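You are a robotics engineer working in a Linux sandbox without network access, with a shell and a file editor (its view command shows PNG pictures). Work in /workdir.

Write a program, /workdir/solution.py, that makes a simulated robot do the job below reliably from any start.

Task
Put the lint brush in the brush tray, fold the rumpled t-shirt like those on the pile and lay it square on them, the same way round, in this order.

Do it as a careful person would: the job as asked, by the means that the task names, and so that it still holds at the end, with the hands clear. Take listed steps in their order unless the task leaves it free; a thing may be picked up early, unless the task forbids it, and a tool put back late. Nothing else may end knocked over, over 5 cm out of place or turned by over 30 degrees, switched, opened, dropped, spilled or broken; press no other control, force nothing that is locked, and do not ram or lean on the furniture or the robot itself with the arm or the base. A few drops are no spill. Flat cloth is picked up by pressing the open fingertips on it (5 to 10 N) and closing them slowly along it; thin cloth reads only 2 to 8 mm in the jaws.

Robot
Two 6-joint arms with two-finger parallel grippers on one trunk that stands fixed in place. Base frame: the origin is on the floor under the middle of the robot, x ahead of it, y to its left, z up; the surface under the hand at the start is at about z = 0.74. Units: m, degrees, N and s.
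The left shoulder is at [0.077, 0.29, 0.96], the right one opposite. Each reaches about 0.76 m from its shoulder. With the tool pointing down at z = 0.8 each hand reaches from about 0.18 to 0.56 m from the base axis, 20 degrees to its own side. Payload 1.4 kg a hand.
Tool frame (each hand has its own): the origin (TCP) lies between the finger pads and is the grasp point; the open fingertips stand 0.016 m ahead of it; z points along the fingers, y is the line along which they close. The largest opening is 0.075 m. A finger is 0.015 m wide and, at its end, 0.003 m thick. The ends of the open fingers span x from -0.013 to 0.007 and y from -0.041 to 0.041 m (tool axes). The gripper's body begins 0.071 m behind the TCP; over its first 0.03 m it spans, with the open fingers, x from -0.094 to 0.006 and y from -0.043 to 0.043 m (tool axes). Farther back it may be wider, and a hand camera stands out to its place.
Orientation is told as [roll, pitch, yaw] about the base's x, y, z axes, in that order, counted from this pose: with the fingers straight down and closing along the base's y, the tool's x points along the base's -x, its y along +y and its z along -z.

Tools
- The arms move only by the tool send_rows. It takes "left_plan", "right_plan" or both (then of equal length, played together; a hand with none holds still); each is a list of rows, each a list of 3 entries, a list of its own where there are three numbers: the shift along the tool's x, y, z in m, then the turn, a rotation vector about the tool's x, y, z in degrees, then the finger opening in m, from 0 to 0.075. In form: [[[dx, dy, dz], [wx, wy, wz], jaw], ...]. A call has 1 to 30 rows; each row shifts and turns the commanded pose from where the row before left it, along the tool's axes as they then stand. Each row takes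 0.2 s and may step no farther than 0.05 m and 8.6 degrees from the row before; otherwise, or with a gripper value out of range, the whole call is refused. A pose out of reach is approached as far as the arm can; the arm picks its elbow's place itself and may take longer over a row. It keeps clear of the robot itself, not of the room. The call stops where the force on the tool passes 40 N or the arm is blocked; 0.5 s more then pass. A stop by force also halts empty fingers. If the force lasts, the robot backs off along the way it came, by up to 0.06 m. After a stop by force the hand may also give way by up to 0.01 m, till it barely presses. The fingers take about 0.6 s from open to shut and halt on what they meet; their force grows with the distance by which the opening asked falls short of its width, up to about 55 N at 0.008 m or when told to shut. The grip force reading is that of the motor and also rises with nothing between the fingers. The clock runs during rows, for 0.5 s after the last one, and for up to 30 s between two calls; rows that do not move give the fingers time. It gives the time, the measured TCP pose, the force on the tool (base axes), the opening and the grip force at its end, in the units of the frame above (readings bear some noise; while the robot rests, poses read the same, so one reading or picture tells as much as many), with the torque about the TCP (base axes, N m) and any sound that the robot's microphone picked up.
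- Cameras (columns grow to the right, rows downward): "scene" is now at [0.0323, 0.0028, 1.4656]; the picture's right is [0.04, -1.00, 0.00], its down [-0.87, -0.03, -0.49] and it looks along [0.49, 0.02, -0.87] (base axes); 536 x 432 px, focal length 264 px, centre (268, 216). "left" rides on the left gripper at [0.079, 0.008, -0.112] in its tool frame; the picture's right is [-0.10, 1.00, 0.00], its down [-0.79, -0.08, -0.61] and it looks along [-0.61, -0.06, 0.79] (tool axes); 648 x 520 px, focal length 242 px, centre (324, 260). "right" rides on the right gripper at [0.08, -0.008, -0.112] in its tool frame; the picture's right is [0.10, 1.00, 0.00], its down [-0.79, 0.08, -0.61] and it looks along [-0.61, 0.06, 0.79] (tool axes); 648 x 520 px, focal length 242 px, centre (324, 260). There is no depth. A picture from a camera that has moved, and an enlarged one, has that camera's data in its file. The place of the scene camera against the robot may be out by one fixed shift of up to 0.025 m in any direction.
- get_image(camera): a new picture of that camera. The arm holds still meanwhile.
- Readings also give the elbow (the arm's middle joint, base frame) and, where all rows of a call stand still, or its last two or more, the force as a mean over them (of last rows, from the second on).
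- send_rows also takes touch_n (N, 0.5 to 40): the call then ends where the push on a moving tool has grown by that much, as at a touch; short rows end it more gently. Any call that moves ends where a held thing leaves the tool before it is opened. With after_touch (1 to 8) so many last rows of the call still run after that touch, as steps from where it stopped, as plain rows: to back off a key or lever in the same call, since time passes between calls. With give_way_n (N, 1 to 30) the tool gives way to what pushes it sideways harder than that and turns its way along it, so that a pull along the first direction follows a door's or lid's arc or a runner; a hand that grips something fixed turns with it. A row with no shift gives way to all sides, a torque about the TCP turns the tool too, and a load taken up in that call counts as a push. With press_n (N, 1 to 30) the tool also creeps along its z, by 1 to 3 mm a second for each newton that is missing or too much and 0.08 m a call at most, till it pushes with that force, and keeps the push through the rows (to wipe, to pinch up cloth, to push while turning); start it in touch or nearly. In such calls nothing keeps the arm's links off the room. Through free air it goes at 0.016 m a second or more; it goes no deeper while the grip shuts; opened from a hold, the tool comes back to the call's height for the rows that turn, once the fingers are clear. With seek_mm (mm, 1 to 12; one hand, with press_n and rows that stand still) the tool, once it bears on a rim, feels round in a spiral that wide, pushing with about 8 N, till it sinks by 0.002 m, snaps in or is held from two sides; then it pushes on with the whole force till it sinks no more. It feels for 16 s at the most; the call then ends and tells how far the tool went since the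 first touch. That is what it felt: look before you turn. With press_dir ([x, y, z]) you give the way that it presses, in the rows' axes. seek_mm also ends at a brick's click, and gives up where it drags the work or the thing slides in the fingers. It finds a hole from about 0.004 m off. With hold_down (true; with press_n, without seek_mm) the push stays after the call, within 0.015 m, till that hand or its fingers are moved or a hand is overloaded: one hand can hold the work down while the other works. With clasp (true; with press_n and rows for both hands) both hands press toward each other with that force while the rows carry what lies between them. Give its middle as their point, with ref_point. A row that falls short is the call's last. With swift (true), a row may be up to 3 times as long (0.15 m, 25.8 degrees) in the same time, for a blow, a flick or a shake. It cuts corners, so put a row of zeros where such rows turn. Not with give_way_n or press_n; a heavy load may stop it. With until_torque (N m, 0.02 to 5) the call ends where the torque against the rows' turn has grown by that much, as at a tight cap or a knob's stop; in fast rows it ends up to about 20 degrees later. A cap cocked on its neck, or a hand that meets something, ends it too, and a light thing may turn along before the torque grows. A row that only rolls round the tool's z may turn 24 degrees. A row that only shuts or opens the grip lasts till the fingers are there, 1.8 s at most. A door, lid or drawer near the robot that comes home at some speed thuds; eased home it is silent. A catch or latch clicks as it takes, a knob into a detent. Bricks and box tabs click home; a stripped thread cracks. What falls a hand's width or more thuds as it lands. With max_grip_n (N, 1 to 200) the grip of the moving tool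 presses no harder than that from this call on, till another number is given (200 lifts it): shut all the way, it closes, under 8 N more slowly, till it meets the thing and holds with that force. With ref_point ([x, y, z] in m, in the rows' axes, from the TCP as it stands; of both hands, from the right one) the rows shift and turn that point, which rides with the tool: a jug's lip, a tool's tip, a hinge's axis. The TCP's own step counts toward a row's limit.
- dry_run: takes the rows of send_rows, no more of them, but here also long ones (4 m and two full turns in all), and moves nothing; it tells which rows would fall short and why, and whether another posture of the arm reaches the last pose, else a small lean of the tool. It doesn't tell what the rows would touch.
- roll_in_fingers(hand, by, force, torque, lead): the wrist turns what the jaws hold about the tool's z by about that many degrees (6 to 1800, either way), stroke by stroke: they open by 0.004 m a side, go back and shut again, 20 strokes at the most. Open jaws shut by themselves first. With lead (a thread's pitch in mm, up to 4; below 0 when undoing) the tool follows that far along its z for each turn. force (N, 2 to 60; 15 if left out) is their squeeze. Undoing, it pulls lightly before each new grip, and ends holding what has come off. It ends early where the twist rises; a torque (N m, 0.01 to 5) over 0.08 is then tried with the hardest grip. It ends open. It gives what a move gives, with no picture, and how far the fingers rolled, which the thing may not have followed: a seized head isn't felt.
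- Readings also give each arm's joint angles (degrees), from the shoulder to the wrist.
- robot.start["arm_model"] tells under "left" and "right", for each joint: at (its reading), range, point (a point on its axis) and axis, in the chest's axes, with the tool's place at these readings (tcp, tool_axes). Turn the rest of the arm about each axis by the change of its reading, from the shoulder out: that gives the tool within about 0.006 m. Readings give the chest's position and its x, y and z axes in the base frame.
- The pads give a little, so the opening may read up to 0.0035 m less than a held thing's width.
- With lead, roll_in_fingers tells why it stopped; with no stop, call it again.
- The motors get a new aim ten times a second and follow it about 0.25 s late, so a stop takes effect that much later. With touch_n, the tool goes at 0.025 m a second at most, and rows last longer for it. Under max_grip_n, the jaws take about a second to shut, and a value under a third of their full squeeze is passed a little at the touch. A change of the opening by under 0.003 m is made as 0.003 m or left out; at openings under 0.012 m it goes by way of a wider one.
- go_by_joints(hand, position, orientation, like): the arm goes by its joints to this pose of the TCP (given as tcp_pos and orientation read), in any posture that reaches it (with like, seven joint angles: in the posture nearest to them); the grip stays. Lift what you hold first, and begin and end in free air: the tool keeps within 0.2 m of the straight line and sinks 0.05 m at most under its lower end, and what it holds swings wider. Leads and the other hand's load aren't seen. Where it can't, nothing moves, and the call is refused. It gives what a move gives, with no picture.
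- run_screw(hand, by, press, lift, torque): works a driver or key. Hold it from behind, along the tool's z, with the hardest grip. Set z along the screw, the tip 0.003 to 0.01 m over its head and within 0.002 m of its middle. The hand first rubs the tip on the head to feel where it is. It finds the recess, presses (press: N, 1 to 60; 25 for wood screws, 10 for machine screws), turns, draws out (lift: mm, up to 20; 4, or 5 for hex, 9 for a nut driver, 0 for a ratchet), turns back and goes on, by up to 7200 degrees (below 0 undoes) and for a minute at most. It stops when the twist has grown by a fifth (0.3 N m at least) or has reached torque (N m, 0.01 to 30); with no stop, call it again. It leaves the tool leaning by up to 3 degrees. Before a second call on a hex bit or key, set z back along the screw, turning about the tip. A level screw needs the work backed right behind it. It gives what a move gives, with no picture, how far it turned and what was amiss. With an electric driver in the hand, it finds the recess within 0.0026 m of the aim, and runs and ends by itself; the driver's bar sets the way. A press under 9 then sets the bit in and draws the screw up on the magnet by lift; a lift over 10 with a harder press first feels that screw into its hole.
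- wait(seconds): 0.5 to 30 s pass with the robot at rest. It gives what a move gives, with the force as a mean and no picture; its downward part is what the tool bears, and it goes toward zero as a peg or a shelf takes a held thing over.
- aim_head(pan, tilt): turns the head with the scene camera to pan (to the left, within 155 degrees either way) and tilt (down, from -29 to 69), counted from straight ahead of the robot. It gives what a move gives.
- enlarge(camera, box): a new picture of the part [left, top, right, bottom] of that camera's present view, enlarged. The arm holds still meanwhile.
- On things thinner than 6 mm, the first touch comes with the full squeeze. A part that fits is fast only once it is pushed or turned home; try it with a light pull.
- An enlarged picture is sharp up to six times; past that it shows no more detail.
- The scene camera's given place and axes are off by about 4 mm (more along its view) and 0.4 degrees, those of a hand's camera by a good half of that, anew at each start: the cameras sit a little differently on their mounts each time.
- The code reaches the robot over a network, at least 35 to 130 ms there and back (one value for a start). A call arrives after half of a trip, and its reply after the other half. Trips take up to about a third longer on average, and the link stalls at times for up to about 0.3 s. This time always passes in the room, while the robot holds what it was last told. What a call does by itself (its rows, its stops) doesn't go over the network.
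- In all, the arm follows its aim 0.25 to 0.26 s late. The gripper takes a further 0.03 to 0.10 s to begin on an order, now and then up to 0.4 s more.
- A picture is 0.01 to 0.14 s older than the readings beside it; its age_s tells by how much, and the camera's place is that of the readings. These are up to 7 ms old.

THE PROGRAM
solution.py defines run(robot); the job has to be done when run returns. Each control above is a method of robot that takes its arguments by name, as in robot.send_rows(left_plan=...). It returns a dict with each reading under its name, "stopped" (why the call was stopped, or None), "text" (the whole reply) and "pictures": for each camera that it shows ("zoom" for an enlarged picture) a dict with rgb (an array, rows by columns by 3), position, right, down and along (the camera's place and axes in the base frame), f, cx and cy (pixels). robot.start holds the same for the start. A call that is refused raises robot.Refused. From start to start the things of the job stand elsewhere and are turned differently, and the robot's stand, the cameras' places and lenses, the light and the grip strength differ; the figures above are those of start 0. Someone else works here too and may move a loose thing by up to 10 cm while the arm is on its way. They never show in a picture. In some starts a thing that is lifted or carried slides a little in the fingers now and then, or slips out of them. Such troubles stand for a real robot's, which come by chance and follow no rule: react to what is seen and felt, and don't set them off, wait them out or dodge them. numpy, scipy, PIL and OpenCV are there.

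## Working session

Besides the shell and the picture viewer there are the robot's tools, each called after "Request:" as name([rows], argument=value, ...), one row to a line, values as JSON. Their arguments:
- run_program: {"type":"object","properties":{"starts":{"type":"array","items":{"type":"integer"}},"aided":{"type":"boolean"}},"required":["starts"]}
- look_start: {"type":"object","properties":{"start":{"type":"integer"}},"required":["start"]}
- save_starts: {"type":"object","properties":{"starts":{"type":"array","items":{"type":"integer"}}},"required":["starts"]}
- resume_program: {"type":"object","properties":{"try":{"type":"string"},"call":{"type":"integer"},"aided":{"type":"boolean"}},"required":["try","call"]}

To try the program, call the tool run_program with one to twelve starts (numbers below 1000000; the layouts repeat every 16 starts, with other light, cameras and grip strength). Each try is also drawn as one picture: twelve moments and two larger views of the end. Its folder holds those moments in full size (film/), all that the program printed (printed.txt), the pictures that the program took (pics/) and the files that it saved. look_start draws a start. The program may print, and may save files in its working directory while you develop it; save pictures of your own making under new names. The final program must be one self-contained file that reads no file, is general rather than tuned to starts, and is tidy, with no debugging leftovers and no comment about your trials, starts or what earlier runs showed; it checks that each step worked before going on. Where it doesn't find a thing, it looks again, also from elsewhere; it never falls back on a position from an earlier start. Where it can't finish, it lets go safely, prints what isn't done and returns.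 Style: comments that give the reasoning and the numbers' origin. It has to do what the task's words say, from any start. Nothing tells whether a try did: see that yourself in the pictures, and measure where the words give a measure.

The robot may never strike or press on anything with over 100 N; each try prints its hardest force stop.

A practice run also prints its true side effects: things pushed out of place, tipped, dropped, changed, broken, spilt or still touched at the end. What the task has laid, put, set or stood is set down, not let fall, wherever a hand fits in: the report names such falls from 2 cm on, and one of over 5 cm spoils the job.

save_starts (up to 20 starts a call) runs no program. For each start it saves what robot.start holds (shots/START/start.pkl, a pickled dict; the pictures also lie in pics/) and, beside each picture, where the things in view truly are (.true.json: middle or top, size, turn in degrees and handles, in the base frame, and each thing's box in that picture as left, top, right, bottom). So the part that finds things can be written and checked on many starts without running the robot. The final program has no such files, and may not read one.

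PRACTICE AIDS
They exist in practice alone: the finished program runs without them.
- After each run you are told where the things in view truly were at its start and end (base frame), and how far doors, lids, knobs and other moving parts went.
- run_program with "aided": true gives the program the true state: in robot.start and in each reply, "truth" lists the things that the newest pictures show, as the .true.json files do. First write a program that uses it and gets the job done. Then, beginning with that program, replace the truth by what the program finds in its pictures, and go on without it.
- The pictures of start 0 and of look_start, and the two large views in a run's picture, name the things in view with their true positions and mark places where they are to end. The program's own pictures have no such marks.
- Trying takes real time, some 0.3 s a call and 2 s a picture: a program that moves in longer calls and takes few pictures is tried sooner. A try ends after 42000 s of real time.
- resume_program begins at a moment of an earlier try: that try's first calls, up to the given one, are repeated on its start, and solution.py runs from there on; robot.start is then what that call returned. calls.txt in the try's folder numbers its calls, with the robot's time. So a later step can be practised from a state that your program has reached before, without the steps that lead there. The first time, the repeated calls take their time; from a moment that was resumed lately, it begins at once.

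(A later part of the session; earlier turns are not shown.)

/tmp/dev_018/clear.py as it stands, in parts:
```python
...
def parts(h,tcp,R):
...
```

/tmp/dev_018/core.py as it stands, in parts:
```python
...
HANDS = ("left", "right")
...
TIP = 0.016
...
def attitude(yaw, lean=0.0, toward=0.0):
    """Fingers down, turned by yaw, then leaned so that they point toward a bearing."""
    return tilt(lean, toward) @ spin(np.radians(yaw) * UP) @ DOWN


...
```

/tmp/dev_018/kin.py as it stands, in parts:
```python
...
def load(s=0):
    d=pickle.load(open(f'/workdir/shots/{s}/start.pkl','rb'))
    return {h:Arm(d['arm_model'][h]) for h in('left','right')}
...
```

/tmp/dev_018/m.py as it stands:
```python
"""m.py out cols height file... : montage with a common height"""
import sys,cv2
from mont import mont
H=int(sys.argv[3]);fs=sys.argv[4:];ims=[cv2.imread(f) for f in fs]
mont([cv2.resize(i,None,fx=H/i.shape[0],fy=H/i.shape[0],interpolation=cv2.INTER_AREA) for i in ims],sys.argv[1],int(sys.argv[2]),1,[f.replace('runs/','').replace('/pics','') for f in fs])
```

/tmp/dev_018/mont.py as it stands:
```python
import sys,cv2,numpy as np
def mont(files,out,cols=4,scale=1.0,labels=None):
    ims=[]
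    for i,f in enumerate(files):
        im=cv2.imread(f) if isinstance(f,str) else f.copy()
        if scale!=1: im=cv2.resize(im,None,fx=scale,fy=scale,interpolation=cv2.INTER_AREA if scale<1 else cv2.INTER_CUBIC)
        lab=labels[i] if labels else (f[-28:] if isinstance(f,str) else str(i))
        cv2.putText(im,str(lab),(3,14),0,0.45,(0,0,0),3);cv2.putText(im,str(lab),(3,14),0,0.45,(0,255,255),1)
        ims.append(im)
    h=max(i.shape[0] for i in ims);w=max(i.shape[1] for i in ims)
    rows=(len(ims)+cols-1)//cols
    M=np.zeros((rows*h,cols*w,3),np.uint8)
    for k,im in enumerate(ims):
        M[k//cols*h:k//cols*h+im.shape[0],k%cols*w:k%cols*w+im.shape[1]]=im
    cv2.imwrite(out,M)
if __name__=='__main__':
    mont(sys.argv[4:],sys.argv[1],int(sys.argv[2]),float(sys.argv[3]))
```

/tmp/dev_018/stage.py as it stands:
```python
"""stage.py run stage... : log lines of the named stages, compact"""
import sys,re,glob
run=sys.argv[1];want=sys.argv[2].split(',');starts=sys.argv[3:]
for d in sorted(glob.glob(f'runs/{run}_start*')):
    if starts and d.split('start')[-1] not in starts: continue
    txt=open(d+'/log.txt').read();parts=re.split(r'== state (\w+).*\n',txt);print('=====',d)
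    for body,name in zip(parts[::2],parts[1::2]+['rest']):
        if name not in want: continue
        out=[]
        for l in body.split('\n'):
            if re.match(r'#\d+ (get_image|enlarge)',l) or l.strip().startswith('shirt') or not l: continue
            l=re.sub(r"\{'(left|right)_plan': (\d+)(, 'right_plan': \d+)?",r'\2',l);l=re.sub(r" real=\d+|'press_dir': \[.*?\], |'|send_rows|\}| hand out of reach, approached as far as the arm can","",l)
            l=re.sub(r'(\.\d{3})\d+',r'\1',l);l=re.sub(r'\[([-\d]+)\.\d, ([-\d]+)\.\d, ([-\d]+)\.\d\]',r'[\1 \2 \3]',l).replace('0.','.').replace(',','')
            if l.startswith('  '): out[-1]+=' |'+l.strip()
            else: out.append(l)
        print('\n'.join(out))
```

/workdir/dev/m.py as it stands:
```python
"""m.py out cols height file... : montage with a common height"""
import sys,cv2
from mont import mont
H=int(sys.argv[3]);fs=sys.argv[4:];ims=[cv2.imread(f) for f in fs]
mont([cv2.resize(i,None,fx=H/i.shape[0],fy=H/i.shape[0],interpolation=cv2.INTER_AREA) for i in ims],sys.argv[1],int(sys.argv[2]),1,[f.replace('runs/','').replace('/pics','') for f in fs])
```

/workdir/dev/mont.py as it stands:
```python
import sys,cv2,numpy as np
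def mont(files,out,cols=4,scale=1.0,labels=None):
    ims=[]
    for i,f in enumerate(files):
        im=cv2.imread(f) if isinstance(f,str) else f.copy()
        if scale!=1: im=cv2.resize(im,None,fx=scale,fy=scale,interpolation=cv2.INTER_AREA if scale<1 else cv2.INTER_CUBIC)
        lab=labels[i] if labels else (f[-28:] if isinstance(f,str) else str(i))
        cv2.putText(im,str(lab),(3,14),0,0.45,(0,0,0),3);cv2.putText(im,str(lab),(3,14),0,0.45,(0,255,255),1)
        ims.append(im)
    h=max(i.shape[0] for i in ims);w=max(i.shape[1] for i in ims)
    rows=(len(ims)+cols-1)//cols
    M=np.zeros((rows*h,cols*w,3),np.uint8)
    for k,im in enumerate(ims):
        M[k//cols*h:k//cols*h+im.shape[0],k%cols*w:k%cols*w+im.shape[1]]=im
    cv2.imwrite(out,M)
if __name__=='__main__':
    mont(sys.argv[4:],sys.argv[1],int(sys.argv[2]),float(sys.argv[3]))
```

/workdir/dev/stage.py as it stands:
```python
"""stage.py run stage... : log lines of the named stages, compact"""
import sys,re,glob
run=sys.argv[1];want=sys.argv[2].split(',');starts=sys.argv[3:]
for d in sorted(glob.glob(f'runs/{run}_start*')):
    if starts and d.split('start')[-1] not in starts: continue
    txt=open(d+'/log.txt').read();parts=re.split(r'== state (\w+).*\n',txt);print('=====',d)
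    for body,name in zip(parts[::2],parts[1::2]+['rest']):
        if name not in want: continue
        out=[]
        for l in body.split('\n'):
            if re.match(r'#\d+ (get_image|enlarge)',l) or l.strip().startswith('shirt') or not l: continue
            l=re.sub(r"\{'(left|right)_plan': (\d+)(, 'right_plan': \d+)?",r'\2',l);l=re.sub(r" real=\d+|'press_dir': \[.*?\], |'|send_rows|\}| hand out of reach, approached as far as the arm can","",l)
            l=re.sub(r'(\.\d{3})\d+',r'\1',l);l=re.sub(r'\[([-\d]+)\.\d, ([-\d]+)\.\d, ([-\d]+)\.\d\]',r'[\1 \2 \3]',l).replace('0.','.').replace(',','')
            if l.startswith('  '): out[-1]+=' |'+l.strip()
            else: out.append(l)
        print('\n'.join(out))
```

Request:
run_program(starts=[0,1,2], aided=true)

```text
start 0: the program ran to its end; ended at 35 s after 501 calls; force stops 0; side effects: none; picture: runs/019_start0/film.png
truly, at the start (base frame, m): lint brush middle [0.439, 0.333, 0.752], turned -24.0 degrees; brush tray top [0.726, -0.392, 0.744], turned -59.0 degrees; cleanroom t-shirt middle [0.451, -0.041, 0.754], its own corners (two of the hem, then the upper outer ends) [[0.212, 0.164, 0.742], [0.201, -0.19, 0.764], [0.577, -0.237, 0.743], [0.594, 0.231, 0.747]], the middle of its top edge [0.597, -0.049, 0.77], 44% lying open; folded cleanroom t-shirt middle [0.367, -0.396, 0.769], turned -89.0 degrees; folded cleanroom t-shirt middle [0.385, -0.403, 0.749], turned -91.0 degrees
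truly, at the end (base frame, m): lint brush middle [0.439, 0.333, 0.752], turned -24.0 degrees; brush tray top [0.726, -0.392, 0.744], turned -59.0 degrees; cleanroom t-shirt middle [0.451, -0.041, 0.754], its own corners (two of the hem, then the upper outer ends) [[0.212, 0.164, 0.742], [0.201, -0.19, 0.764], [0.577, -0.237, 0.743], [0.594, 0.231, 0.747]], the middle of its top edge [0.597, -0.049, 0.77], 44% lying open; folded cleanroom t-shirt middle [0.367, -0.396, 0.769], turned -89.0 degrees; folded cleanroom t-shirt middle [0.385, -0.403, 0.749], turned -91.0 degrees
: [[0.212, 0.164, 0.742], [0.201, -0.19, 0.764], [0.577, -0.237, 0.743], [0.594, 0.231, 0.747]], 'lies_open': 0.44, 'neck': [0.597, -0.049, 0.77]}, {'name': 'folded cleanroom t-shirt', 'centre': [0.367, -0.396, 0.769], 'size': [0.286, 0.372, 0.02], 'yaw': -89.0, 'tilt': 0, 'foot_top_z': [0.76, 0.779]}, {'name': 'folded cleanroom t-shirt', 'centre': [0.385, -0.403, 0.749], 'size': [0.286, 0.372, 0.02], 'yaw': -91.0, 'tilt': 0, 'foot_top_z': [0.736, 0.762]}], 'pictures': {}}
{'stopped': None, 'text': 'every row is in reach', 'every row is in reach': '', 'truth': [{'name': 'lint brush', 'centre': [0.439, 0.333, 0.752], 'size': [0.185, 0.048, 0.025], 'yaw': -24.0, 'tilt': 0, 'foot_top_z': [0.74, 0.765]}, {'name': 'brush tray', 'top': [0.726, -0.392, 0.744], 'size': [0.25, 0.1], 'yaw': -59.0}, {'name': 'cleanroom t-shirt', 'centre': [0.451, -0.041, 0.754], 'corners': [[0.212, 0.164, 0.742], [0.196, -0.188, 0.774], [0.568, -0.246, 0.744], [0.594, 0.231, 0.747]], 'top_z': 0.792, 'own_corners': [[0.212, 0.164, 0.742], [0.201, -0.19, 0.764], [0.577, -0.237, 0.743], [0.594, 0.231, 0.747]], 'lies_open': 0.44, 'neck': [0.597, -0.049, 0.77]}, {'name': 'folded cleanroom t-shirt', 'centre': [0.367, -0.396, 0.769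], 'size': [0.286, 0.372, 0.02], 'yaw': -89.0, 'tilt': 0, 'foot_top_z': [0.76, 0.779]}, {'name': 'folded cleanroom t-shirt', 'centre': [0.385, -0.403, 0.749], 'size': [0.286, 0.372, 0.02], 'yaw': -91.0, 'tilt': 0, 'foot_top_z': [0.736, 0.762]}], 'pictures': {}}
{'stopped': None, 'text': 'every row is in reach', 'every row is in reach': '', 'truth': [{'name': 'lint brush', 'centre': [0.439, 0.333, 0.752], 'size': [0.185, 0.048, 0.025], 'yaw': -24.0, 'tilt': 0, 'foot_top_z': [0.74, 0.765]}, {'name': 'brush tray', 'top': [0.726, -0.392, 0.744], 'size': [0.25, 0.1], 'yaw': -59.0}, {'name': 'cleanroom t-shirt', 'centre': [0.451, -0.041, 0.754], 'corners': [[0.212, 0.164, 0.742], [0.196, -0.188, 0.774], [0.568, -0.246, 0.744], [0.594, 0.231, 0.747]], 'top_z': 0.792, 'own_corners': [[0.212, 0.164, 0.742], [0.201, -0.19, 0.764], [0.577, -0.237, 0.743], [0.594, 0.231, 0.747]], 'lies_open': 0.44, 'neck': [0.597, -0.049, 0.77]}, {'name': 'folded cleanroom t-shirt', 'centre': [0.367, -0.396, 0.769], 'size': [0.286, 0.372, 0.02], 'yaw': -89.0, 'tilt': 0, 'foot_top_z': [0.76, 0.779]}, {'name': 'folded cleanroom t-shirt', 'centre': [0.385, -0.403, 0.749], 'size': [0.286, 0.372, 0.02], 'yaw': -91.0, 'tilt': 0, 'foot_top_z': [0.736, 0.762]}], 'pictures': {}}
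500 78.51382780075073

start 1: the program ran to its end; ended at 36 s after 501 calls; force stops 0; side effects: none; picture: runs/019_start1/film.png
truly, at the start (base frame, m): lint brush middle [0.401, 0.337, 0.752], turned -8.0 degrees; brush tray top [0.686, -0.323, 0.744], turned -90.0 degrees; cleanroom t-shirt middle [0.451, -0.041, 0.754], its own corners (two of the hem, then the upper outer ends) [[0.212, 0.164, 0.742], [0.201, -0.19, 0.764], [0.577, -0.237, 0.743], [0.594, 0.231, 0.747]], the middle of its top edge [0.597, -0.049, 0.77], 44% lying open; folded cleanroom t-shirt middle [0.367, -0.396, 0.769], turned -89.0 degrees; folded cleanroom t-shirt middle [0.385, -0.403, 0.749], turned -91.0 degrees
truly, at the end (base frame, m): lint brush middle [0.401, 0.337, 0.752], turned -8.0 degrees; cleanroom t-shirt middle [0.451, -0.041, 0.754], its own corners (two of the hem, then the upper outer ends) [[0.212, 0.164, 0.742], [0.201, -0.19, 0.764], [0.577, -0.237, 0.743], [0.594, 0.231, 0.747]], the middle of its top edge [0.597, -0.049, 0.77], 44% lying open; folded cleanroom t-shirt middle [0.367, -0.396, 0.769], turned -89.0 degrees; folded cleanroom t-shirt middle [0.385, -0.403, 0.749], turned -91.0 degrees
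s': [[0.212, 0.164, 0.742], [0.201, -0.19, 0.764], [0.577, -0.237, 0.743], [0.594, 0.231, 0.747]], 'lies_open': 0.44, 'neck': [0.597, -0.049, 0.77]}, {'name': 'folded cleanroom t-shirt', 'centre': [0.367, -0.396, 0.769], 'size': [0.286, 0.372, 0.02], 'yaw': -89.0, 'tilt': 0, 'foot_top_z': [0.76, 0.779]}, {'name': 'folded cleanroom t-shirt', 'centre': [0.385, -0.403, 0.749], 'size': [0.286, 0.372, 0.02], 'yaw': -91.0, 'tilt': 0, 'foot_top_z': [0.736, 0.762]}], 'pictures': {}}
{'stopped': None, 'text': 'every row is in reach', 'every row is in reach': '', 'truth': [{'name': 'lint brush', 'centre': [0.401, 0.337, 0.752], 'size': [0.185, 0.048, 0.025], 'yaw': -8.0, 'tilt': 0, 'foot_top_z': [0.74, 0.765]}, {'name': 'brush tray', 'top': [0.686, -0.323, 0.744], 'size': [0.25, 0.1], 'yaw': -90.0}, {'name': 'cleanroom t-shirt', 'centre': [0.451, -0.041, 0.754], 'corners': [[0.212, 0.164, 0.742], [0.196, -0.188, 0.774], [0.568, -0.246, 0.744], [0.594, 0.231, 0.747]], 'top_z': 0.792, 'own_corners': [[0.212, 0.164, 0.742], [0.201, -0.19, 0.764], [0.577, -0.237, 0.743], [0.594, 0.231, 0.747]], 'lies_open': 0.44, 'neck': [0.597, -0.049, 0.77]}, {'name': 'folded cleanroom t-shirt', 'centre': [0.367, -0.396, 0.769], 'size': [0.286, 0.372, 0.02], 'yaw': -89.0, 'tilt': 0, 'foot_top_z': [0.76, 0.779]}, {'name': 'folded cleanroom t-shirt', 'centre': [0.385, -0.403, 0.749], 'size': [0.286, 0.372, 0.02], 'yaw': -91.0, 'tilt': 0, 'foot_top_z': [0.736, 0.762]}], 'pictures': {}}
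{'stopped': None, 'text': 'every row is in reach', 'every row is in reach': '', 'truth': [{'name': 'lint brush', 'centre': [0.401, 0.337, 0.752], 'size': [0.185, 0.048, 0.025], 'yaw': -8.0, 'tilt': 0, 'foot_top_z': [0.74, 0.765]}, {'name': 'brush tray', 'top': [0.686, -0.323, 0.744], 'size': [0.25, 0.1], 'yaw': -90.0}, {'name': 'cleanroom t-shirt', 'centre': [0.451, -0.041, 0.754], 'corners': [[0.212, 0.164, 0.742], [0.196, -0.188, 0.774], [0.568, -0.246, 0.744], [0.594, 0.231, 0.747]], 'top_z': 0.792, 'own_corners': [[0.212, 0.164, 0.742], [0.201, -0.19, 0.764], [0.577, -0.237, 0.743], [0.594, 0.231, 0.747]], 'lies_open': 0.44, 'neck': [0.597, -0.049, 0.77]}, {'name': 'folded cleanroom t-shirt', 'centre': [0.367, -0.396, 0.769], 'size': [0.286, 0.372, 0.02], 'yaw': -89.0, 'tilt': 0, 'foot_top_z': [0.76, 0.779]}, {'name': 'folded cleanroom t-shirt', 'centre': [0.385, -0.403, 0.749], 'size': [0.286, 0.372, 0.02], 'yaw': -91.0, 'tilt': 0, 'foot_top_z': [0.736, 0.762]}], 'pictures': {}}
500 71.45570015907288

start 2: the program ran to its end; ended at 67 s after 501 calls; force stops 0; side effects: none; picture: runs/019_start2/film.png
truly, at the start (base frame, m): lint brush middle [0.332, 0.304, 0.752], turned -35.0 degrees; brush tray top [0.738, -0.373, 0.744], turned -80.0 degrees; cleanroom t-shirt middle [0.451, -0.041, 0.754], its own corners (two of the hem, then the upper outer ends) [[0.212, 0.164, 0.742], [0.201, -0.19, 0.764], [0.577, -0.237, 0.743], [0.594, 0.231, 0.747]], the middle of its top edge [0.597, -0.049, 0.77], 44% lying open; folded cleanroom t-shirt middle [0.367, -0.396, 0.769], turned -89.0 degrees; folded cleanroom t-shirt middle [0.385, -0.403, 0.749], turned -91.0 degrees
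truly, at the end (base frame, m): lint brush middle [0.332, 0.304, 0.752], turned -35.0 degrees; brush tray top [0.738, -0.373, 0.744], turned -80.0 degrees; cleanroom t-shirt middle [0.451, -0.041, 0.754], its own corners (two of the hem, then the upper outer ends) [[0.212, 0.164, 0.742], [0.201, -0.19, 0.764], [0.577, -0.237, 0.743], [0.594, 0.231, 0.747]], the middle of its top edge [0.597, -0.049, 0.77], 44% lying open; folded cleanroom t-shirt middle [0.367, -0.396, 0.769], turned -89.0 degrees; folded cleanroom t-shirt middle [0.385, -0.403, 0.749], turned -91.0 degrees
 0.0 degrees; no clear posture reaches the last pose from here)", 'left hand would fall short': "row 18, 19, 20, 21, 22 (row 18: the arm would meet the robot's body; short by 0.006 m and 0.0 degrees; no clear posture reaches the last pose from here)", 'truth': [{'name': 'lint brush', 'centre': [0.332, 0.304, 0.752], 'size': [0.185, 0.048, 0.025], 'yaw': -35.0, 'tilt': 0, 'foot_top_z': [0.74, 0.765]}, {'name': 'brush tray', 'top': [0.738, -0.373, 0.744], 'size': [0.25, 0.1], 'yaw': -80.0}, {'name': 'cleanroom t-shirt', 'centre': [0.451, -0.041, 0.754], 'corners': [[0.212, 0.164, 0.742], [0.196, -0.188, 0.774], [0.568, -0.246, 0.744], [0.594, 0.231, 0.747]], 'top_z': 0.792, 'own_corners': [[0.212, 0.164, 0.742], [0.201, -0.19, 0.764], [0.577, -0.237, 0.743], [0.594, 0.231, 0.747]], 'lies_open': 0.44, 'neck': [0.597, -0.049, 0.77]}, {'name': 'folded cleanroom t-shirt', 'centre': [0.367, -0.396, 0.769], 'size': [0.286, 0.372, 0.02], 'yaw': -89.0, 'tilt': 0, 'foot_top_z': [0.76, 0.779]}, {'name': 'folded cleanroom t-shirt', 'centre': [0.385, -0.403, 0.749], 'size': [0.286, 0.372, 0.02], 'yaw': -91.0, 'tilt': 0, 'foot_top_z': [0.736, 0.762]}], 'pictures': {}}
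{'stopped': None, 'text': "left hand would fall short: row 19, 20, 21, 22 (row 19: the arm would meet the robot's body; short by 0.01 m and 0.0 degrees; no clear posture reaches the last pose from here)", 'left hand would fall short': "row 19, 20, 21, 22 (row 19: the arm would meet the robot's body; short by 0.01 m and 0.0 degrees; no clear posture reaches the last pose from here)", 'truth': [{'name': 'lint brush', 'centre': [0.332, 0.304, 0.752], 'size': [0.185, 0.048, 0.025], 'yaw': -35.0, 'tilt': 0, 'foot_top_z': [0.74, 0.765]}, {'name': 'brush tray', 'top': [0.738, -0.373, 0.744], 'size': [0.25, 0.1], 'yaw': -80.0}, {'name': 'cleanroom t-shirt', 'centre': [0.451, -0.041, 0.754], 'corners': [[0.212, 0.164, 0.742], [0.196, -0.188, 0.774], [0.568, -0.246, 0.744], [0.594, 0.231, 0.747]], 'top_z': 0.792, 'own_corners': [[0.212, 0.164, 0.742], [0.201, -0.19, 0.764], [0.577, -0.237, 0.743], [0.594, 0.231, 0.747]], 'lies_open': 0.44, 'neck': [0.597, -0.049, 0.77]}, {'name': 'folded cleanroom t-shirt', 'centre': [0.367, -0.396, 0.769], 'size': [0.286, 0.372, 0.02], 'yaw': -89.0, 'tilt': 0, 'foot_top_z': [0.76, 0.779]}, {'name': 'folded cleanroom t-shirt', 'centre': [0.385, -0.403, 0.749], 'size': [0.286, 0.372, 0.02], 'yaw': -91.0, 'tilt': 0, 'foot_top_z': [0.736, 0.762]}], 'pictures': {}}
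500 85.58900928497314
```

```bash
cd /workdir; cat > /tmp/fit.py <<'E'
import sys,pickle,re,collections;sys.path.insert(0,'/workdir/dev')
from clear import *
data=[]
for n in range(3):
    out=pickle.load(open(f'runs/019_start{n}/probe.pkl','rb'));c=collections.Counter()
    for tr,r in out:
        m=re.findall(r'(left|right) hand would fall short: row [\d, ]+\(row (\d+): ([^;]*);',r['text'])
        if not m:
            c['ok' if 'every' in r['text'] else r['text'][:80]]+=1
            if 'every' in r['text']: data.append((n,'ok',None,{h:tr[h][-1] for h in HANDS}))
            continue
        h,k,why=min(m,key=lambda q:int(q[1]));k=int(k);c[h,why]+=1
        data.append((n,why,h,{h:tr[h][k-1] for h in HANDS}))
        if k>1:data.append((n,'ok',None,{h:tr[h][k-2] for h in HANDS}))
    print(c)
pickle.dump(data,open('/workdir/dev/probe_data.pkl','wb'))
def tcp(q): return q[0]-TIP*q[1][:,2],q[1]
def armarm(poses):
    P={h:parts(h,*tcp(poses[h])) for h in HANDS};out=[]
    for k,(a,ra) in P['left'].items():
        for m,(b,rb) in P['right'].items(): out.append((np.linalg.norm(a[:,None]-b,axis=2).min()-ra-rb,f'L{k}-R{m}'))
    return min(out)
for n in (0,1):
  for want in('ok','the arm would meet the other arm'):
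    d=collections.defaultdict(list)
    for m,why,h,poses in data:
        if why==want and m==n: c,nm=armarm(poses);d[nm].append(c)
    print(n,want,{k:(len(v),np.percentile(v,[0,10,50,90,100]).round(3).tolist()) for k,v in d.items() if len(v)>2})
E
python3 /tmp/fit.py
```

```text
Counter({'ok': 260, ('left', "the arm would meet the robot's body"): 129, ('left', 'the arm would meet the other arm'): 59, ('right', 'the arm would meet the other arm'): 52})
Counter({'ok': 491, ('right', "the arm would meet the robot's body"): 6, ('left', 'the arm would meet the other arm'): 3})
Counter({'ok': 328, ('left', "the arm would meet the robot's body"): 81, ('right', "the arm would meet the robot's body"): 80, ('left', 'the arm would meet the other arm'): 8, ('right', 'the arm would meet the other arm'): 3})
0 ok {'Lrail-Rcam': (39, [-0.026, 0.019, 0.059, 0.14, 0.204]), 'Lfore-Rupper': (56, [-0.004, 0.008, 0.05, 0.104, 0.173]), 'Lrail-Rrail': (18, [0.015, 0.035, 0.135, 0.17, 0.194]), 'Lfore-Rfore': (238, [-0.055, -0.004, 0.041, 0.08, 0.168]), 'Lrail2-Rcam': (51, [-0.019, 0.017, 0.057, 0.111, 0.161]), 'Lrail2-Rrail': (39, [0.037, 0.046, 0.094, 0.156, 0.18]), 'Lrail-Rneck': (12, [0.043, 0.044, 0.055, 0.1, 0.11]), 'Lneck-Rfore': (8, [0.049, 0.051, 0.064, 0.107, 0.116]), 'Lrail-Rfore': (3, [0.048, 0.06, 0.108, 0.112, 0.114]), 'Lneck-Rneck': (3, [0.054, 0.054, 0.057, 0.062, 0.063]), 'Lneck-Rupper': (6, [0.073, 0.085, 0.113, 0.17, 0.178]), 'Lrail2-Rneck': (10, [0.018, 0.029, 0.052, 0.09, 0.102]), 'Lrail-Rupper': (3, [0.065, 0.073, 0.103, 0.122, 0.127]), 'Lfore-Rneck': (4, [-0.041, -0.024, 0.022, 0.037, 0.041])}
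0 the arm would meet the other arm {'Lfore-Rupper': (4, [-0.009, -0.006, 0.001, 0.002, 0.002]), 'Lfore-Rfore': (65, [-0.027, 0.007, 0.036, 0.049, 0.055]), 'Lrail-Rneck': (5, [0.036, 0.038, 0.05, 0.053, 0.054]), 'Lrail2-Rcam': (5, [0.002, 0.009, 0.021, 0.039, 0.041]), 'Lrail2-Rrail': (10, [0.03, 0.032, 0.047, 0.053, 0.053]), 'Lrail2-Rneck': (6, [0.024, 0.029, 0.04, 0.05, 0.05]), 'Lrail-Rcam': (4, [0.011, 0.014, 0.023, 0.029, 0.031]), 'Lneck-Rfore': (4, [0.041, 0.042, 0.05, 0.061, 0.063]), 'Lfore-Rneck': (3, [0.009, 0.014, 0.034, 0.049, 0.052])}
1 ok {'Lfinger-Rcam': (95, [0.044, 0.062, 0.114, 0.167, 0.209]), 'Lrail-Rupper': (107, [0.012, 0.06, 0.116, 0.178, 0.212]), 'Lcam-Rupper': (45, [-0.046, 0.082, 0.119, 0.179, 0.204]), 'Lfinger-Rupper': (33, [0.072, 0.093, 0.133, 0.213, 0.234]), 'Lfinger-Rrail': (25, [0.072, 0.117, 0.147, 0.196, 0.226]), 'Lrail-Rfore': (27, [0.01, 0.05, 0.087, 0.128, 0.208]), 'Lfinger-Rbase': (89, [0.049, 0.073, 0.121, 0.18, 0.234]), 'Lrail2-Rneck': (7, [0.052, 0.059, 0.071, 0.12, 0.142]), 'Lfinger-Rneck': (23, [0.024, 0.065, 0.099, 0.117, 0.148]), 'Lrail-Rcam': (7, [0.08, 0.086, 0.126, 0.156, 0.167]), 'Lrail2-Rupper': (5, [0.047, 0.055, 0.072, 0.088, 0.091]), 'Lcam-Rfore': (3, [0.013, 0.025, 0.072, 0.074, 0.074]), 'Lrail2-Rfore': (8, [0.022, 0.048, 0.072, 0.134, 0.134]), 'Lrail-Rneck': (8, [0.055, 0.056, 0.077, 0.123, 0.135]), 'Lcam-Rbase': (9, [0.11, 0.117, 0.15, 0.195, 0.198]), 'Lrail-Rbase': (3, [0.062, 0.083, 0.166, 0.19, 0.195])}
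1 the arm would meet the other arm {}
```

```bash
cd /workdir; cat > /tmp/fit.py <<'E'
import sys,pickle,re,collections;sys.path.insert(0,'/workdir/dev')
from clear import *
def tcp(q): return q[0]-TIP*q[1][:,2],q[1]
def armarm(poses):
    P={h:parts(h,*tcp(poses[h])) for h in HANDS};out=[]
    for k,(a,ra) in P['left'].items():
        for m,(b,rb) in P['right'].items(): out.append((np.linalg.norm(a[:,None]-b,axis=2).min()-ra-rb,f'L{k}-R{m}'))
    return min(out)
home={'left':(np.array([.33,.17,.98]),attitude(0)),'right':(np.array([.33,-.17,.98]),attitude(0))}
out=pickle.load(open(f'runs/019_start0/probe.pkl','rb'))
k0=0
for tr,r in out[:140]:
    c=np.array([armarm({h:tr[h][k] for h in HANDS})[0] for k in range(22)])
    if 'other arm' in r['text'] or c.min()<.035:
        m=re.findall(r'(left|right) hand would fall short: row ([\d, ]+)\(row (\d+): the arm would meet ([^;]*); short by ([\d.]+)',r['text'])
        cl=np.array([armarm({'left':tr['left'][k],'right':home['right']})[0] for k in range(22)])
        cr=np.array([armarm({'left':home['left'],'right':tr['right'][k]})[0] for k in range(22)])
        print([(a[0],int(k),w[4:9],s) for a,rows,k,w,s in m],'both',(c[8::2]*1000).astype(int),'L',(cl[8::4]*1000).astype(int),'R',(cr[8::4]*1000).astype(int),armarm({h:tr[h][int(c.argmin())] for h in HANDS})[1])
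E
python3 /tmp/fit.py
```

```text
[('l', 13, 'other', '0.006')] both [ 42  20   1  -5 -14 -23 -32] L [38 39 43 34] R [220 219 199 178] Lfore-Rupper
[] both [86 80 67 53 40 28 17] L [164 145 126 112] R [157 160 140 122] Lfore-Rfore
[('l', 21, 'robot', '0.01')] both [71 71 70 62 57 52 39] L [66 53 55 61] R [273 287 273 259] Lfore-Rupper
[('l', 17, 'robot', '0.009'), ('r', 18, 'other', '0.006')] both [92 92 81 68 55 43 32] L [188 183 172 165] R [138 143 131 123] Lfore-Rfore
[] both [64 48 37 30 24 20 17] L [91 75 70 65] R [177 182 163 144] Lfore-Rfore
[] both [57 29 24 11  3  1  6] L [127 105  98  91] R [151 138 119 102] Lrail2-Rcam
[] both [  3 -17 -24 -23 -18 -17 -13] L [71 49 28 12] R [140 137 114  93] Lfore-Rfore
[('l', 12, 'other', '0.008'), ('r', 12, 'other', '0.01')] both [ 70  53  38  25  11  -1 -13] L [134 102  78  61] R [166 161 136 110] Lneck-Rfore
[] both [32 18 18 18 21 15  5] L [28 11 26 46] R [210 215 197 180] Lfore-Rupper
[] both [56 57 57 49 42 36 34] L [106 110  98  94] R [152 174 159 146] Lfore-Rfore
[('r', 7, 'other', '0.022')] both [  3 -13 -23 -28 -31 -30 -28] L [95 86 76 60] R [88 71 51 34] Lfore-Rfore
[('l', 9, 'other', '0.018'), ('r', 14, 'other', '0.007')] both [ 50  29  11  -1 -13 -22 -29] L [57  9  4 -7] R [207 238 223 209] Lfore-Rfore
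[('l', 8, 'other', '0.021'), ('r', 8, 'other', '0.01')] both [ 24   1 -12 -22 -30 -33 -31] L [87 60 51 48] R [143 141 122 106] Lfore-Rfore
[] both [124  99  78  65  52  40  30] L [ 56  13   0 -13] R [300 318 306 293] Lfore-Rfore
[('l', 21, 'robot', '0.005')] both [86 64 53 47 42 39 32] L [33 -8  0 24] R [274 299 286 272] Lfore-Rupper
[] both [104  86  70  58  47  37  28] L [114  87  71  64] R [215 229 211 193] Lfore-Rfore
[] both [78 64 46 33 20  8 -2] L [114  76  54  39] R [202 204 185 165] Lfore-Rfore
[('r', 16, 'other', '0.006')] both [61 36 32 22 17 16 19] L [193 180 164 152] R [145 124 108  94] Lrail2-Rcam
[('l', 20, 'robot', '0.009')] both [103  78  63  49  37  27  20] L [172 157 141 131] R [146 139 117  96] Lrail2-Rcam
[('l', 14, 'other', '0.003')] both [ 52  21   1 -11 -22 -29 -32] L [72 24 14 16] R [193 200 180 160] Lfore-Rfore
[('l', 10, 'other', '0.007'), ('r', 11, 'other', '0.013')] both [ 60  36  15   0 -15 -30 -43] L [62 37 25 28] R [237 266 259 255] Lfore-Rfore
[] both [ 25   1 -13 -24 -33 -45 -51] L [167 150 134 123] R [ 82 101  86  67] Lfore-Rfore
[('r', 10, 'other', '0.029')] both [ 46  43  35  24  11   0 -11] L [170 164 148 136] R [108 122 106  93] Lfore-Rfore
[('r', 10, 'other', '0.005')] both [ 50  23  10  -4 -19 -31 -40] L [232 239 219 205] R [86 96 80 65] Lneck-Rneck
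[] both [95 71 59 44 30 20 13] L [96 83 61 47] R [274 285 270 255] Lrail2-Rcam
[('l', 8, 'other', '0.021'), ('r', 8, 'other', '0.022')] both [-12 -48 -71 -74 -69 -69 -61] L [93 74 52 17] R [148 172 158 146] Lfore-Rfore
[] both [78 56 40 32 24 19 15] L [ 20  -4 -12   9] R [277 299 285 270] Lfore-Rfore
[('l', 21, 'other', '0.01')] both [130 106  84  68  52  36  21] L [141 137 108  82] R [265 280 267 254] Lfore-Rfore
[('r', 14, 'other', '0.006')] both [106  91  74  59  46  34  20] L [77 67 39  4] R [303 329 318 308] Lfore-Rfore
[('l', 14, 'other', '0.005')] both [ 86  43  26  15   2  -8 -17] L [208 193 166 144] R [122 107  86  68] Lfore-Rfore
[] both [116  95  85  72  61  52  39] L [186 152 131 117] R [154 154 132 108] Lfore-Rfore
[] both [75 50 36 29 24 21 20] L [58 29 19 26] R [227 240 223 206] Lfore-Rfore
[] both [63 49 40 29 20 13  7] L [57 35 27 22] R [215 248 234 220] Lfore-Rfore
[('r', 10, 'other', '0.014')] both [ 28   0 -14 -22 -28 -29 -25] L [ 65  53  19 -11] R [193 214 198 184] Lfore-Rfore
[] both [ 49  19   2  -6 -12 -17 -18] L [44  0  4 -2] R [218 222 206 192] Lfore-Rfore
[('l', 19, 'robot', '0.01')] both [142 106  83  68  53  38  22] L [44 58 65 29] R [377 400 395 389] Lfore-Rupper
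[] both [70 42 44 38 31 27 25] L [59 36 17 15] R [242 249 233 219] Lfore-Rfore
[] both [85 63 49 39 31 25 21] L [81 56 45 40] R [216 225 208 192] Lfore-Rfore
[] both [48 36 32 27 25 25 27] L [53 37 37 51] R [201 215 198 183] Lfore-Rfore
[] both [92 86 66 55 45 36 29] L [202 179 161 149] R [140 122  99  78] Lfore-Rfore
[] both [81 70 61 51 42 33 26] L [157 148 144 138] R [132 147 133 122] Lfore-Rfore
[] both [45 46 32 22 14  8  5] L [56 38 37 26] R [224 227 211 196] Lfore-Rfore
[] both [45 27 15  6  0 -2 -4] L [83 57 43 20] R [182 192 174 155] Lfore-Rfore
[('r', 16, 'other', '0.004')] both [67 59 61 55 48 35 22] L [164 142 127 118] R [163 167 156 147] Lfore-Rfore
[] both [109  70  52  39  28  18   9] L [113  95  71  45] R [254 264 248 232] Lhand-Rcam
[('l', 20, 'other', '0.004')] both [ 61  42  23  15   5  -3 -15] L [45 43 47 44] R [237 251 233 215] Lfore-Rupper
[] both [68 35 12  4 -2 -6 -7] L [ 57  27  10 -13] R [239 248 230 212] Lfore-Rfore
[('l', 10, 'other', '0.014'), ('r', 13, 'other', '0.005')] both [ 57  36  20   6  -7 -19 -28] L [49 19  8 16] R [239 277 268 261] Lfore-Rfore
[] both [81 66 60 48 38 31 28] L [83 65 56 52] R [247 254 238 222] Lrail-Rcam
[('l', 8, 'other', '0.012'), ('r', 7, 'other', '0.008')] both [ -4 -13 -11  -9  -7  -3  -1] L [73 60 45 45] R [116 114  93  75] Lfore-Rfore
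[('l', 6, 'other', '0.009'), ('r', 7, 'other', '0.022')] both [ -9 -24 -33 -46 -56 -72 -78] L [139 119  99  86] R [72 95 81 71] Lfore-Rfore
[('l', 11, 'other', '0.011'), ('r', 11, 'other', '0.026')] both [59 38 31 20  9  1 -8] L [198 191 176 166] R [ 98 104  87  73] Lfore-Rfore
[('l', 21, 'other', '0.004')] both [67 35 13  5 -1 -4 -4] L [46 10 -1 11] R [231 241 223 205] Lfore-Rfore
[] both [ 88  55  38  24  14  -1 -15] L [192 182 165 153] R [150 139 118  99] Lrail2-Rcam
[] both [113 100  95  79  62  44  27] L [199 194 168 147] R [198 200 181 162] Lrail2-Rcam
[] both [ 39  21   2  -5 -12 -16 -17] L [ 22 -11 -22  -2] R [247 253 237 221] Lfore-Rfore
[] both [93 61 50 39 31 20 10] L [116  91  89  73] R [223 220 204 189] Lrail-Rcam
[('r', 21, 'other', '0.007')] both [103  87  71  57  44  33  25] L [79 34 30 20] R [234 240 217 194] Lrail-Rcam
[] both [97 84 68 57 48 41 35] L [96 65 61 57] R [220 222 203 184] Lfore-Rfore
[] both [106  92  71  59  48  39  31] L [167 151 126 106] R [204 208 187 168] Lfore-Rfore
[] both [80 71 70 60 52 41 31] L [183 178 166 158] R [115 104  85  68] Lfore-Rfore
[] both [75 48 32 23 17 13 11] L [56 26 16 16] R [240 251 237 224] Lfore-Rfore
[] both [105  77  58  47  37  28  20] L [47 20 -2 -8] R [283 301 289 277] Lfore-Rfore
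[('l', 12, 'robot', '0.014')] both [49 38 20 16 16 18 18] L [95 71 60 63] R [168 161 141 119] Lfore-Rupper
[('l', 12, 'other', '0.016'), ('r', 13, 'other', '0.007')] both [ 79  53  34  20   7  -3 -15] L [98 68 55 45] R [207 218 202 190] Lfore-Rfore
```

```bash
cd /workdir; for s in 0 1 2 3 4; do echo "== $s"; awk '/state brush/{f=1} /state flat/{f=0} f' runs/018_start$s/log.txt | grep -A4 "press_n" | grep -v "^#\|^--" | awk 'NR%2==0' | cut -c1-120;  awk '/state brush/{f=1} /state flat/{f=0} f' runs/018_start$s/log.txt | grep "sight\|span"| tr '\n' ';'; echo; done; python3 dev/m.py view/a.png 3 480 runs/018_start3/pics/033_right.png runs/018_start3/pics/045_left.png runs/018_start3/pics/057_scene.png runs/018_start1/pics/0*_scene.png
```

```text
== 0
      r [0.5812, 0.0214, 0.776] [0.0, -39.5, 24.8] F [6.2, 4.6, -4.0] w 0.0055 g 34.8
      l [0.2244, 0.0719, 0.8134] [0.8, 22.0, 50.3] F [-0.4, 0.8, -3.3] w 0.0037 g 34.7
sight right [0.607 0.036] [ 0.015 -0.014] 0.115;sight left [0.219 0.059] [-0.006  0.001] 0.013;span 0.56 0.009;span 0.584 0.014;span 0.604 0.023;span 0.624 0.036;
== 1
      r [0.5773, 0.0086, 0.7755] [-1.5, -35.8, 25.5] F [-5.6, -3.8, -1.0] w 0.0048 g 34.5
      l [0.2233, 0.0703, 0.8099] [0.3, 20.6, 50.1] F [-0.8, 0.5, -3.5] w 0.0029 g 33.8
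sight right [0.602 0.038] [ 0.002 -0.012] 0.081;sight left [0.225 0.059] [-0.009  0.001] 0.006;span 0.56 0.023;span 0.58 0.026;
== 2
      r [0.5809, 0.006, 0.7691] [-1.0, -36.6, 25.4] F [6.6, 3.1, -4.1] w 0.0047 g 35.8
      l [0.2185, 0.0527, 0.8131] [0.3, 21.8, 50.1] F [2.7, 0.1, -3.7] w 0.0019 g 36.9
sight right [0.605 0.03 ] [ 0.001 -0.01 ] 0.063;sight left [0.223 0.047] [-0.009 -0.007] 0.015;span 0.56 0.012;span 0.581 0.013;span 0.601 0.013;span 0.621 0.019;span 0.641 0.027;
== 3
      r [0.5672, 0.0315, 0.7804] [0.5, -38.9, 24.9] F [-0.3, -0.1, -2.4] w 0.005 g 36.8
      l [0.2225, 0.068, 0.8133] [0.6, 21.8, 50.5] F [0.1, -0.4, -5.1] w 0.0035 g 36.2
sight right [0.602 0.048] [ 0.04  -0.002] 0.102;sight left [0.217 0.059] [ 0.    -0.005] 0.006;span 0.56 0.011;span 0.582 0.013;span 0.602 0.017;span 0.622 0.025;
== 4
      r [0.5695, 0.0266, 0.7805] [-0.7, -38.4, 25.4] F [3.5, 1.5, -3.0] w 0.003 g 31.4
      l [0.2228, 0.0592, 0.8127] [0.1, 22.0, 50.0] F [0.1, 1.1, -2.9] w 0.0036 g 31.2
sight right [0.6  0.05] [ 0.026 -0.01 ] 0.121;sight left [0.221 0.053] [-0.006 -0.005] 0.007;span 0.56 0.018;span 0.58 0.025;
```

View /workdir/view/a.png

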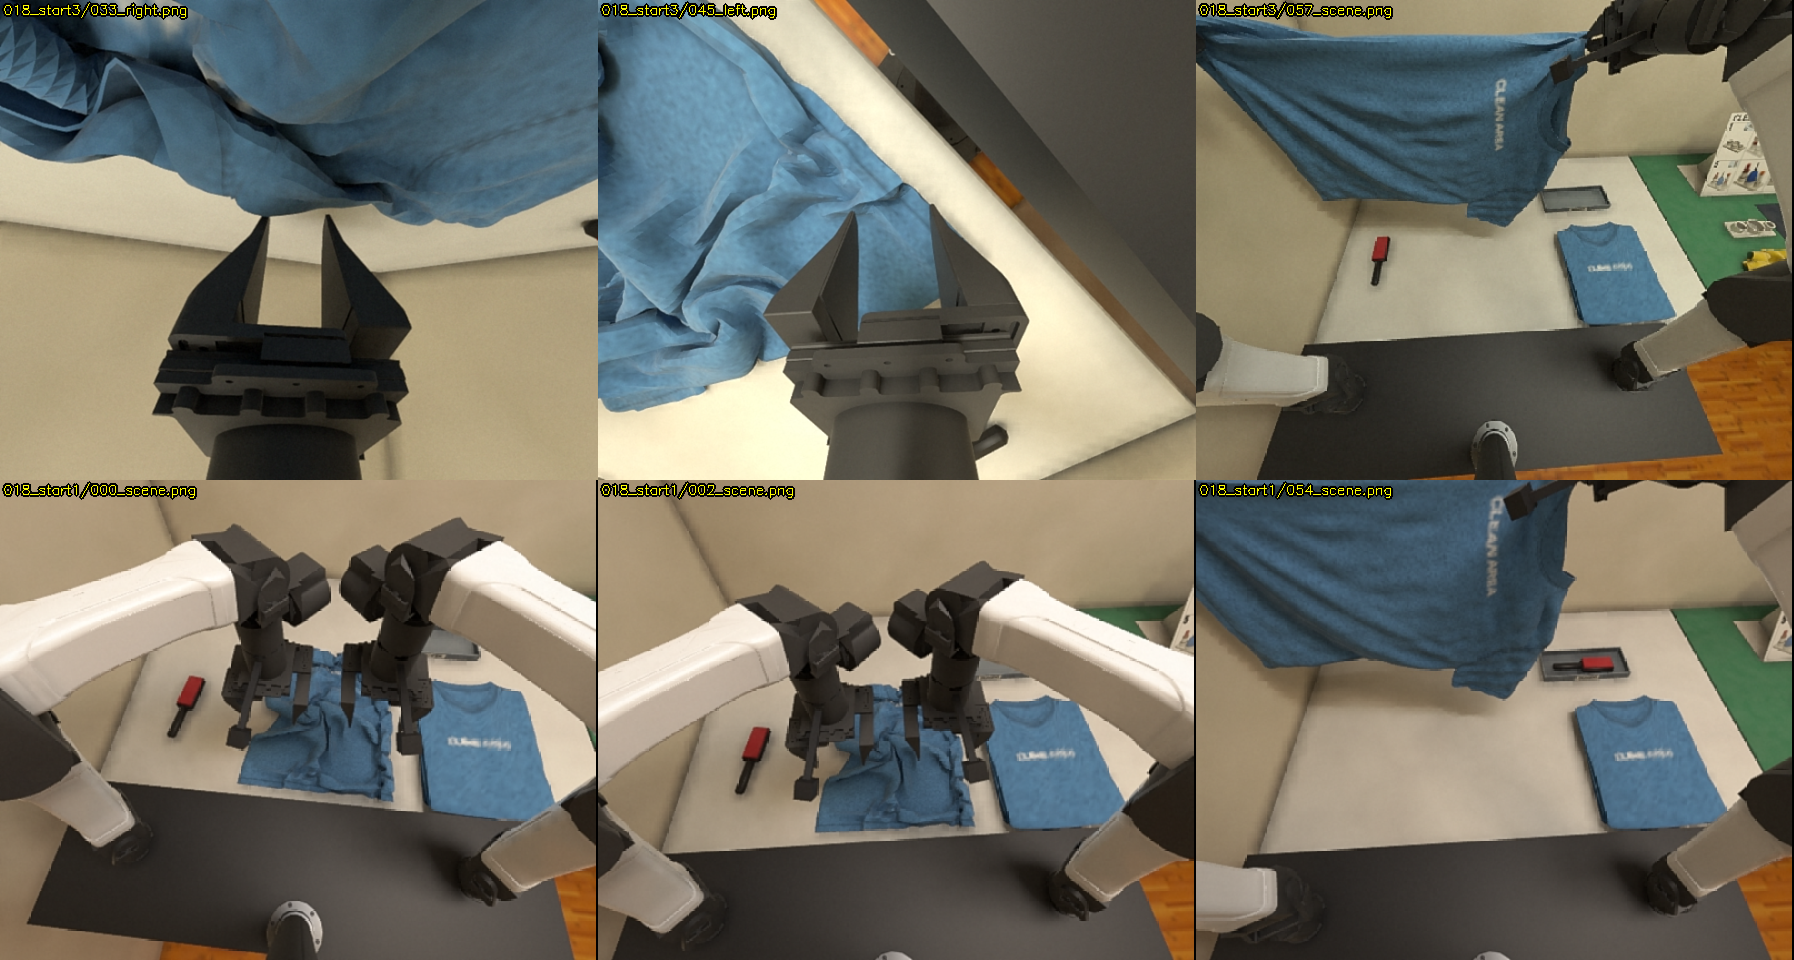

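```bash
cd /workdir; python3 dev/stage.py 018 brush 3 | cut -c1-170; python3 dev/m.py view/a.png 3 400 runs/018_start3/pics/004_zoom.png runs/018_start3/pics/013_zoom.png runs/018_start3/film/0[1234]*
```

```text
===== runs/018_start3
#1 aim_head {pan: -3 tilt: 57 t=1.2
#3  10 t=4.1 |l [.199 .330 1.022] [0 -15 0] F [2 -2 2] w .075 g .0 |r [.180 -.481 1.000] [-0 -10 -49] F [3 -2 3] w .075 g .1
#5  11 t=7.2 |l [.374 .296 .763] [-0 -0 3] F [-0 0 2] w .06 g .0
#6  1 t=8.1 |l [.371 .296 .759] [-0 -0 3] F [1 0 1] w .06 g .0
#7  2 max_grip_n: 30 t=11.3 |l [.370 .296 .758] [-0 -0 3] F [0 0 0] w .0 g 33.3
#8  11 t=14.2 |l [.273 .217 .762] [-0 -0 -4] F [0 0 2] w .0 g 33.0
#9  1 t=15.4 |l [.273 .217 .761] [-0 -0 -5] F [0 0 3] w .060 g .0
#10  9 t=17.9 |l [.294 .349 1.037] [0 -19 0] F [-1 -1 -4] w .072 g .0
#12  9 t=2.5 |r [.301 -.102 .952] [-0 -0 19] F [-5 -5 -3] w .075 g .0
#13  20 t=25.1 |r [.395 .352 .798] [65 -27 -15] F [-5 -11 6] w .060 g .0
#14  1 t=26.0 |r [.395 .353 .798] [69 -27 -16] F [3 4 3] w .060 g .0
#15  1 t=26.8 |r [.394 .352 .797] [72 -28 -18] F [5 10 1] w .06 g .0
#16  1 t=27.6 |r [.393 .350 .796] [75 -28 -19] F [3 2 5] w .059 g .0
#17  2 max_grip_n: 30 t=3.9 |r [.391 .343 .776] [71 -26 -18] F [1 0 4] w .0 g 23.8
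#18  29 t=37.5 |r [.682 -.404 .818] [-26 2 93] F [-16 1 0] w .0 g 23.8
#19  5 t=39.2 |r [.684 -.403 .777] [-26 2 93] F [1 -0 3] w .0 g 23.4
#20  1 max_grip_n: 200 t=4.5 |r [.693 -.402 .781] [-29 3 93] F [7 -2 1] w .045 g .1
#21  7 t=42.5 |r [.629 -.396 .922] [-28 2 93] F [10 -0 1] w .045 g .1
#22  21 t=47.4 |l [.198 .330 1.021] [0 -15 0] F [1 0 2] w .072 g .1 |r [.181 -.481 1.002] [-0 -10 -50] F [3 -0 -0] w .075 g .1
```

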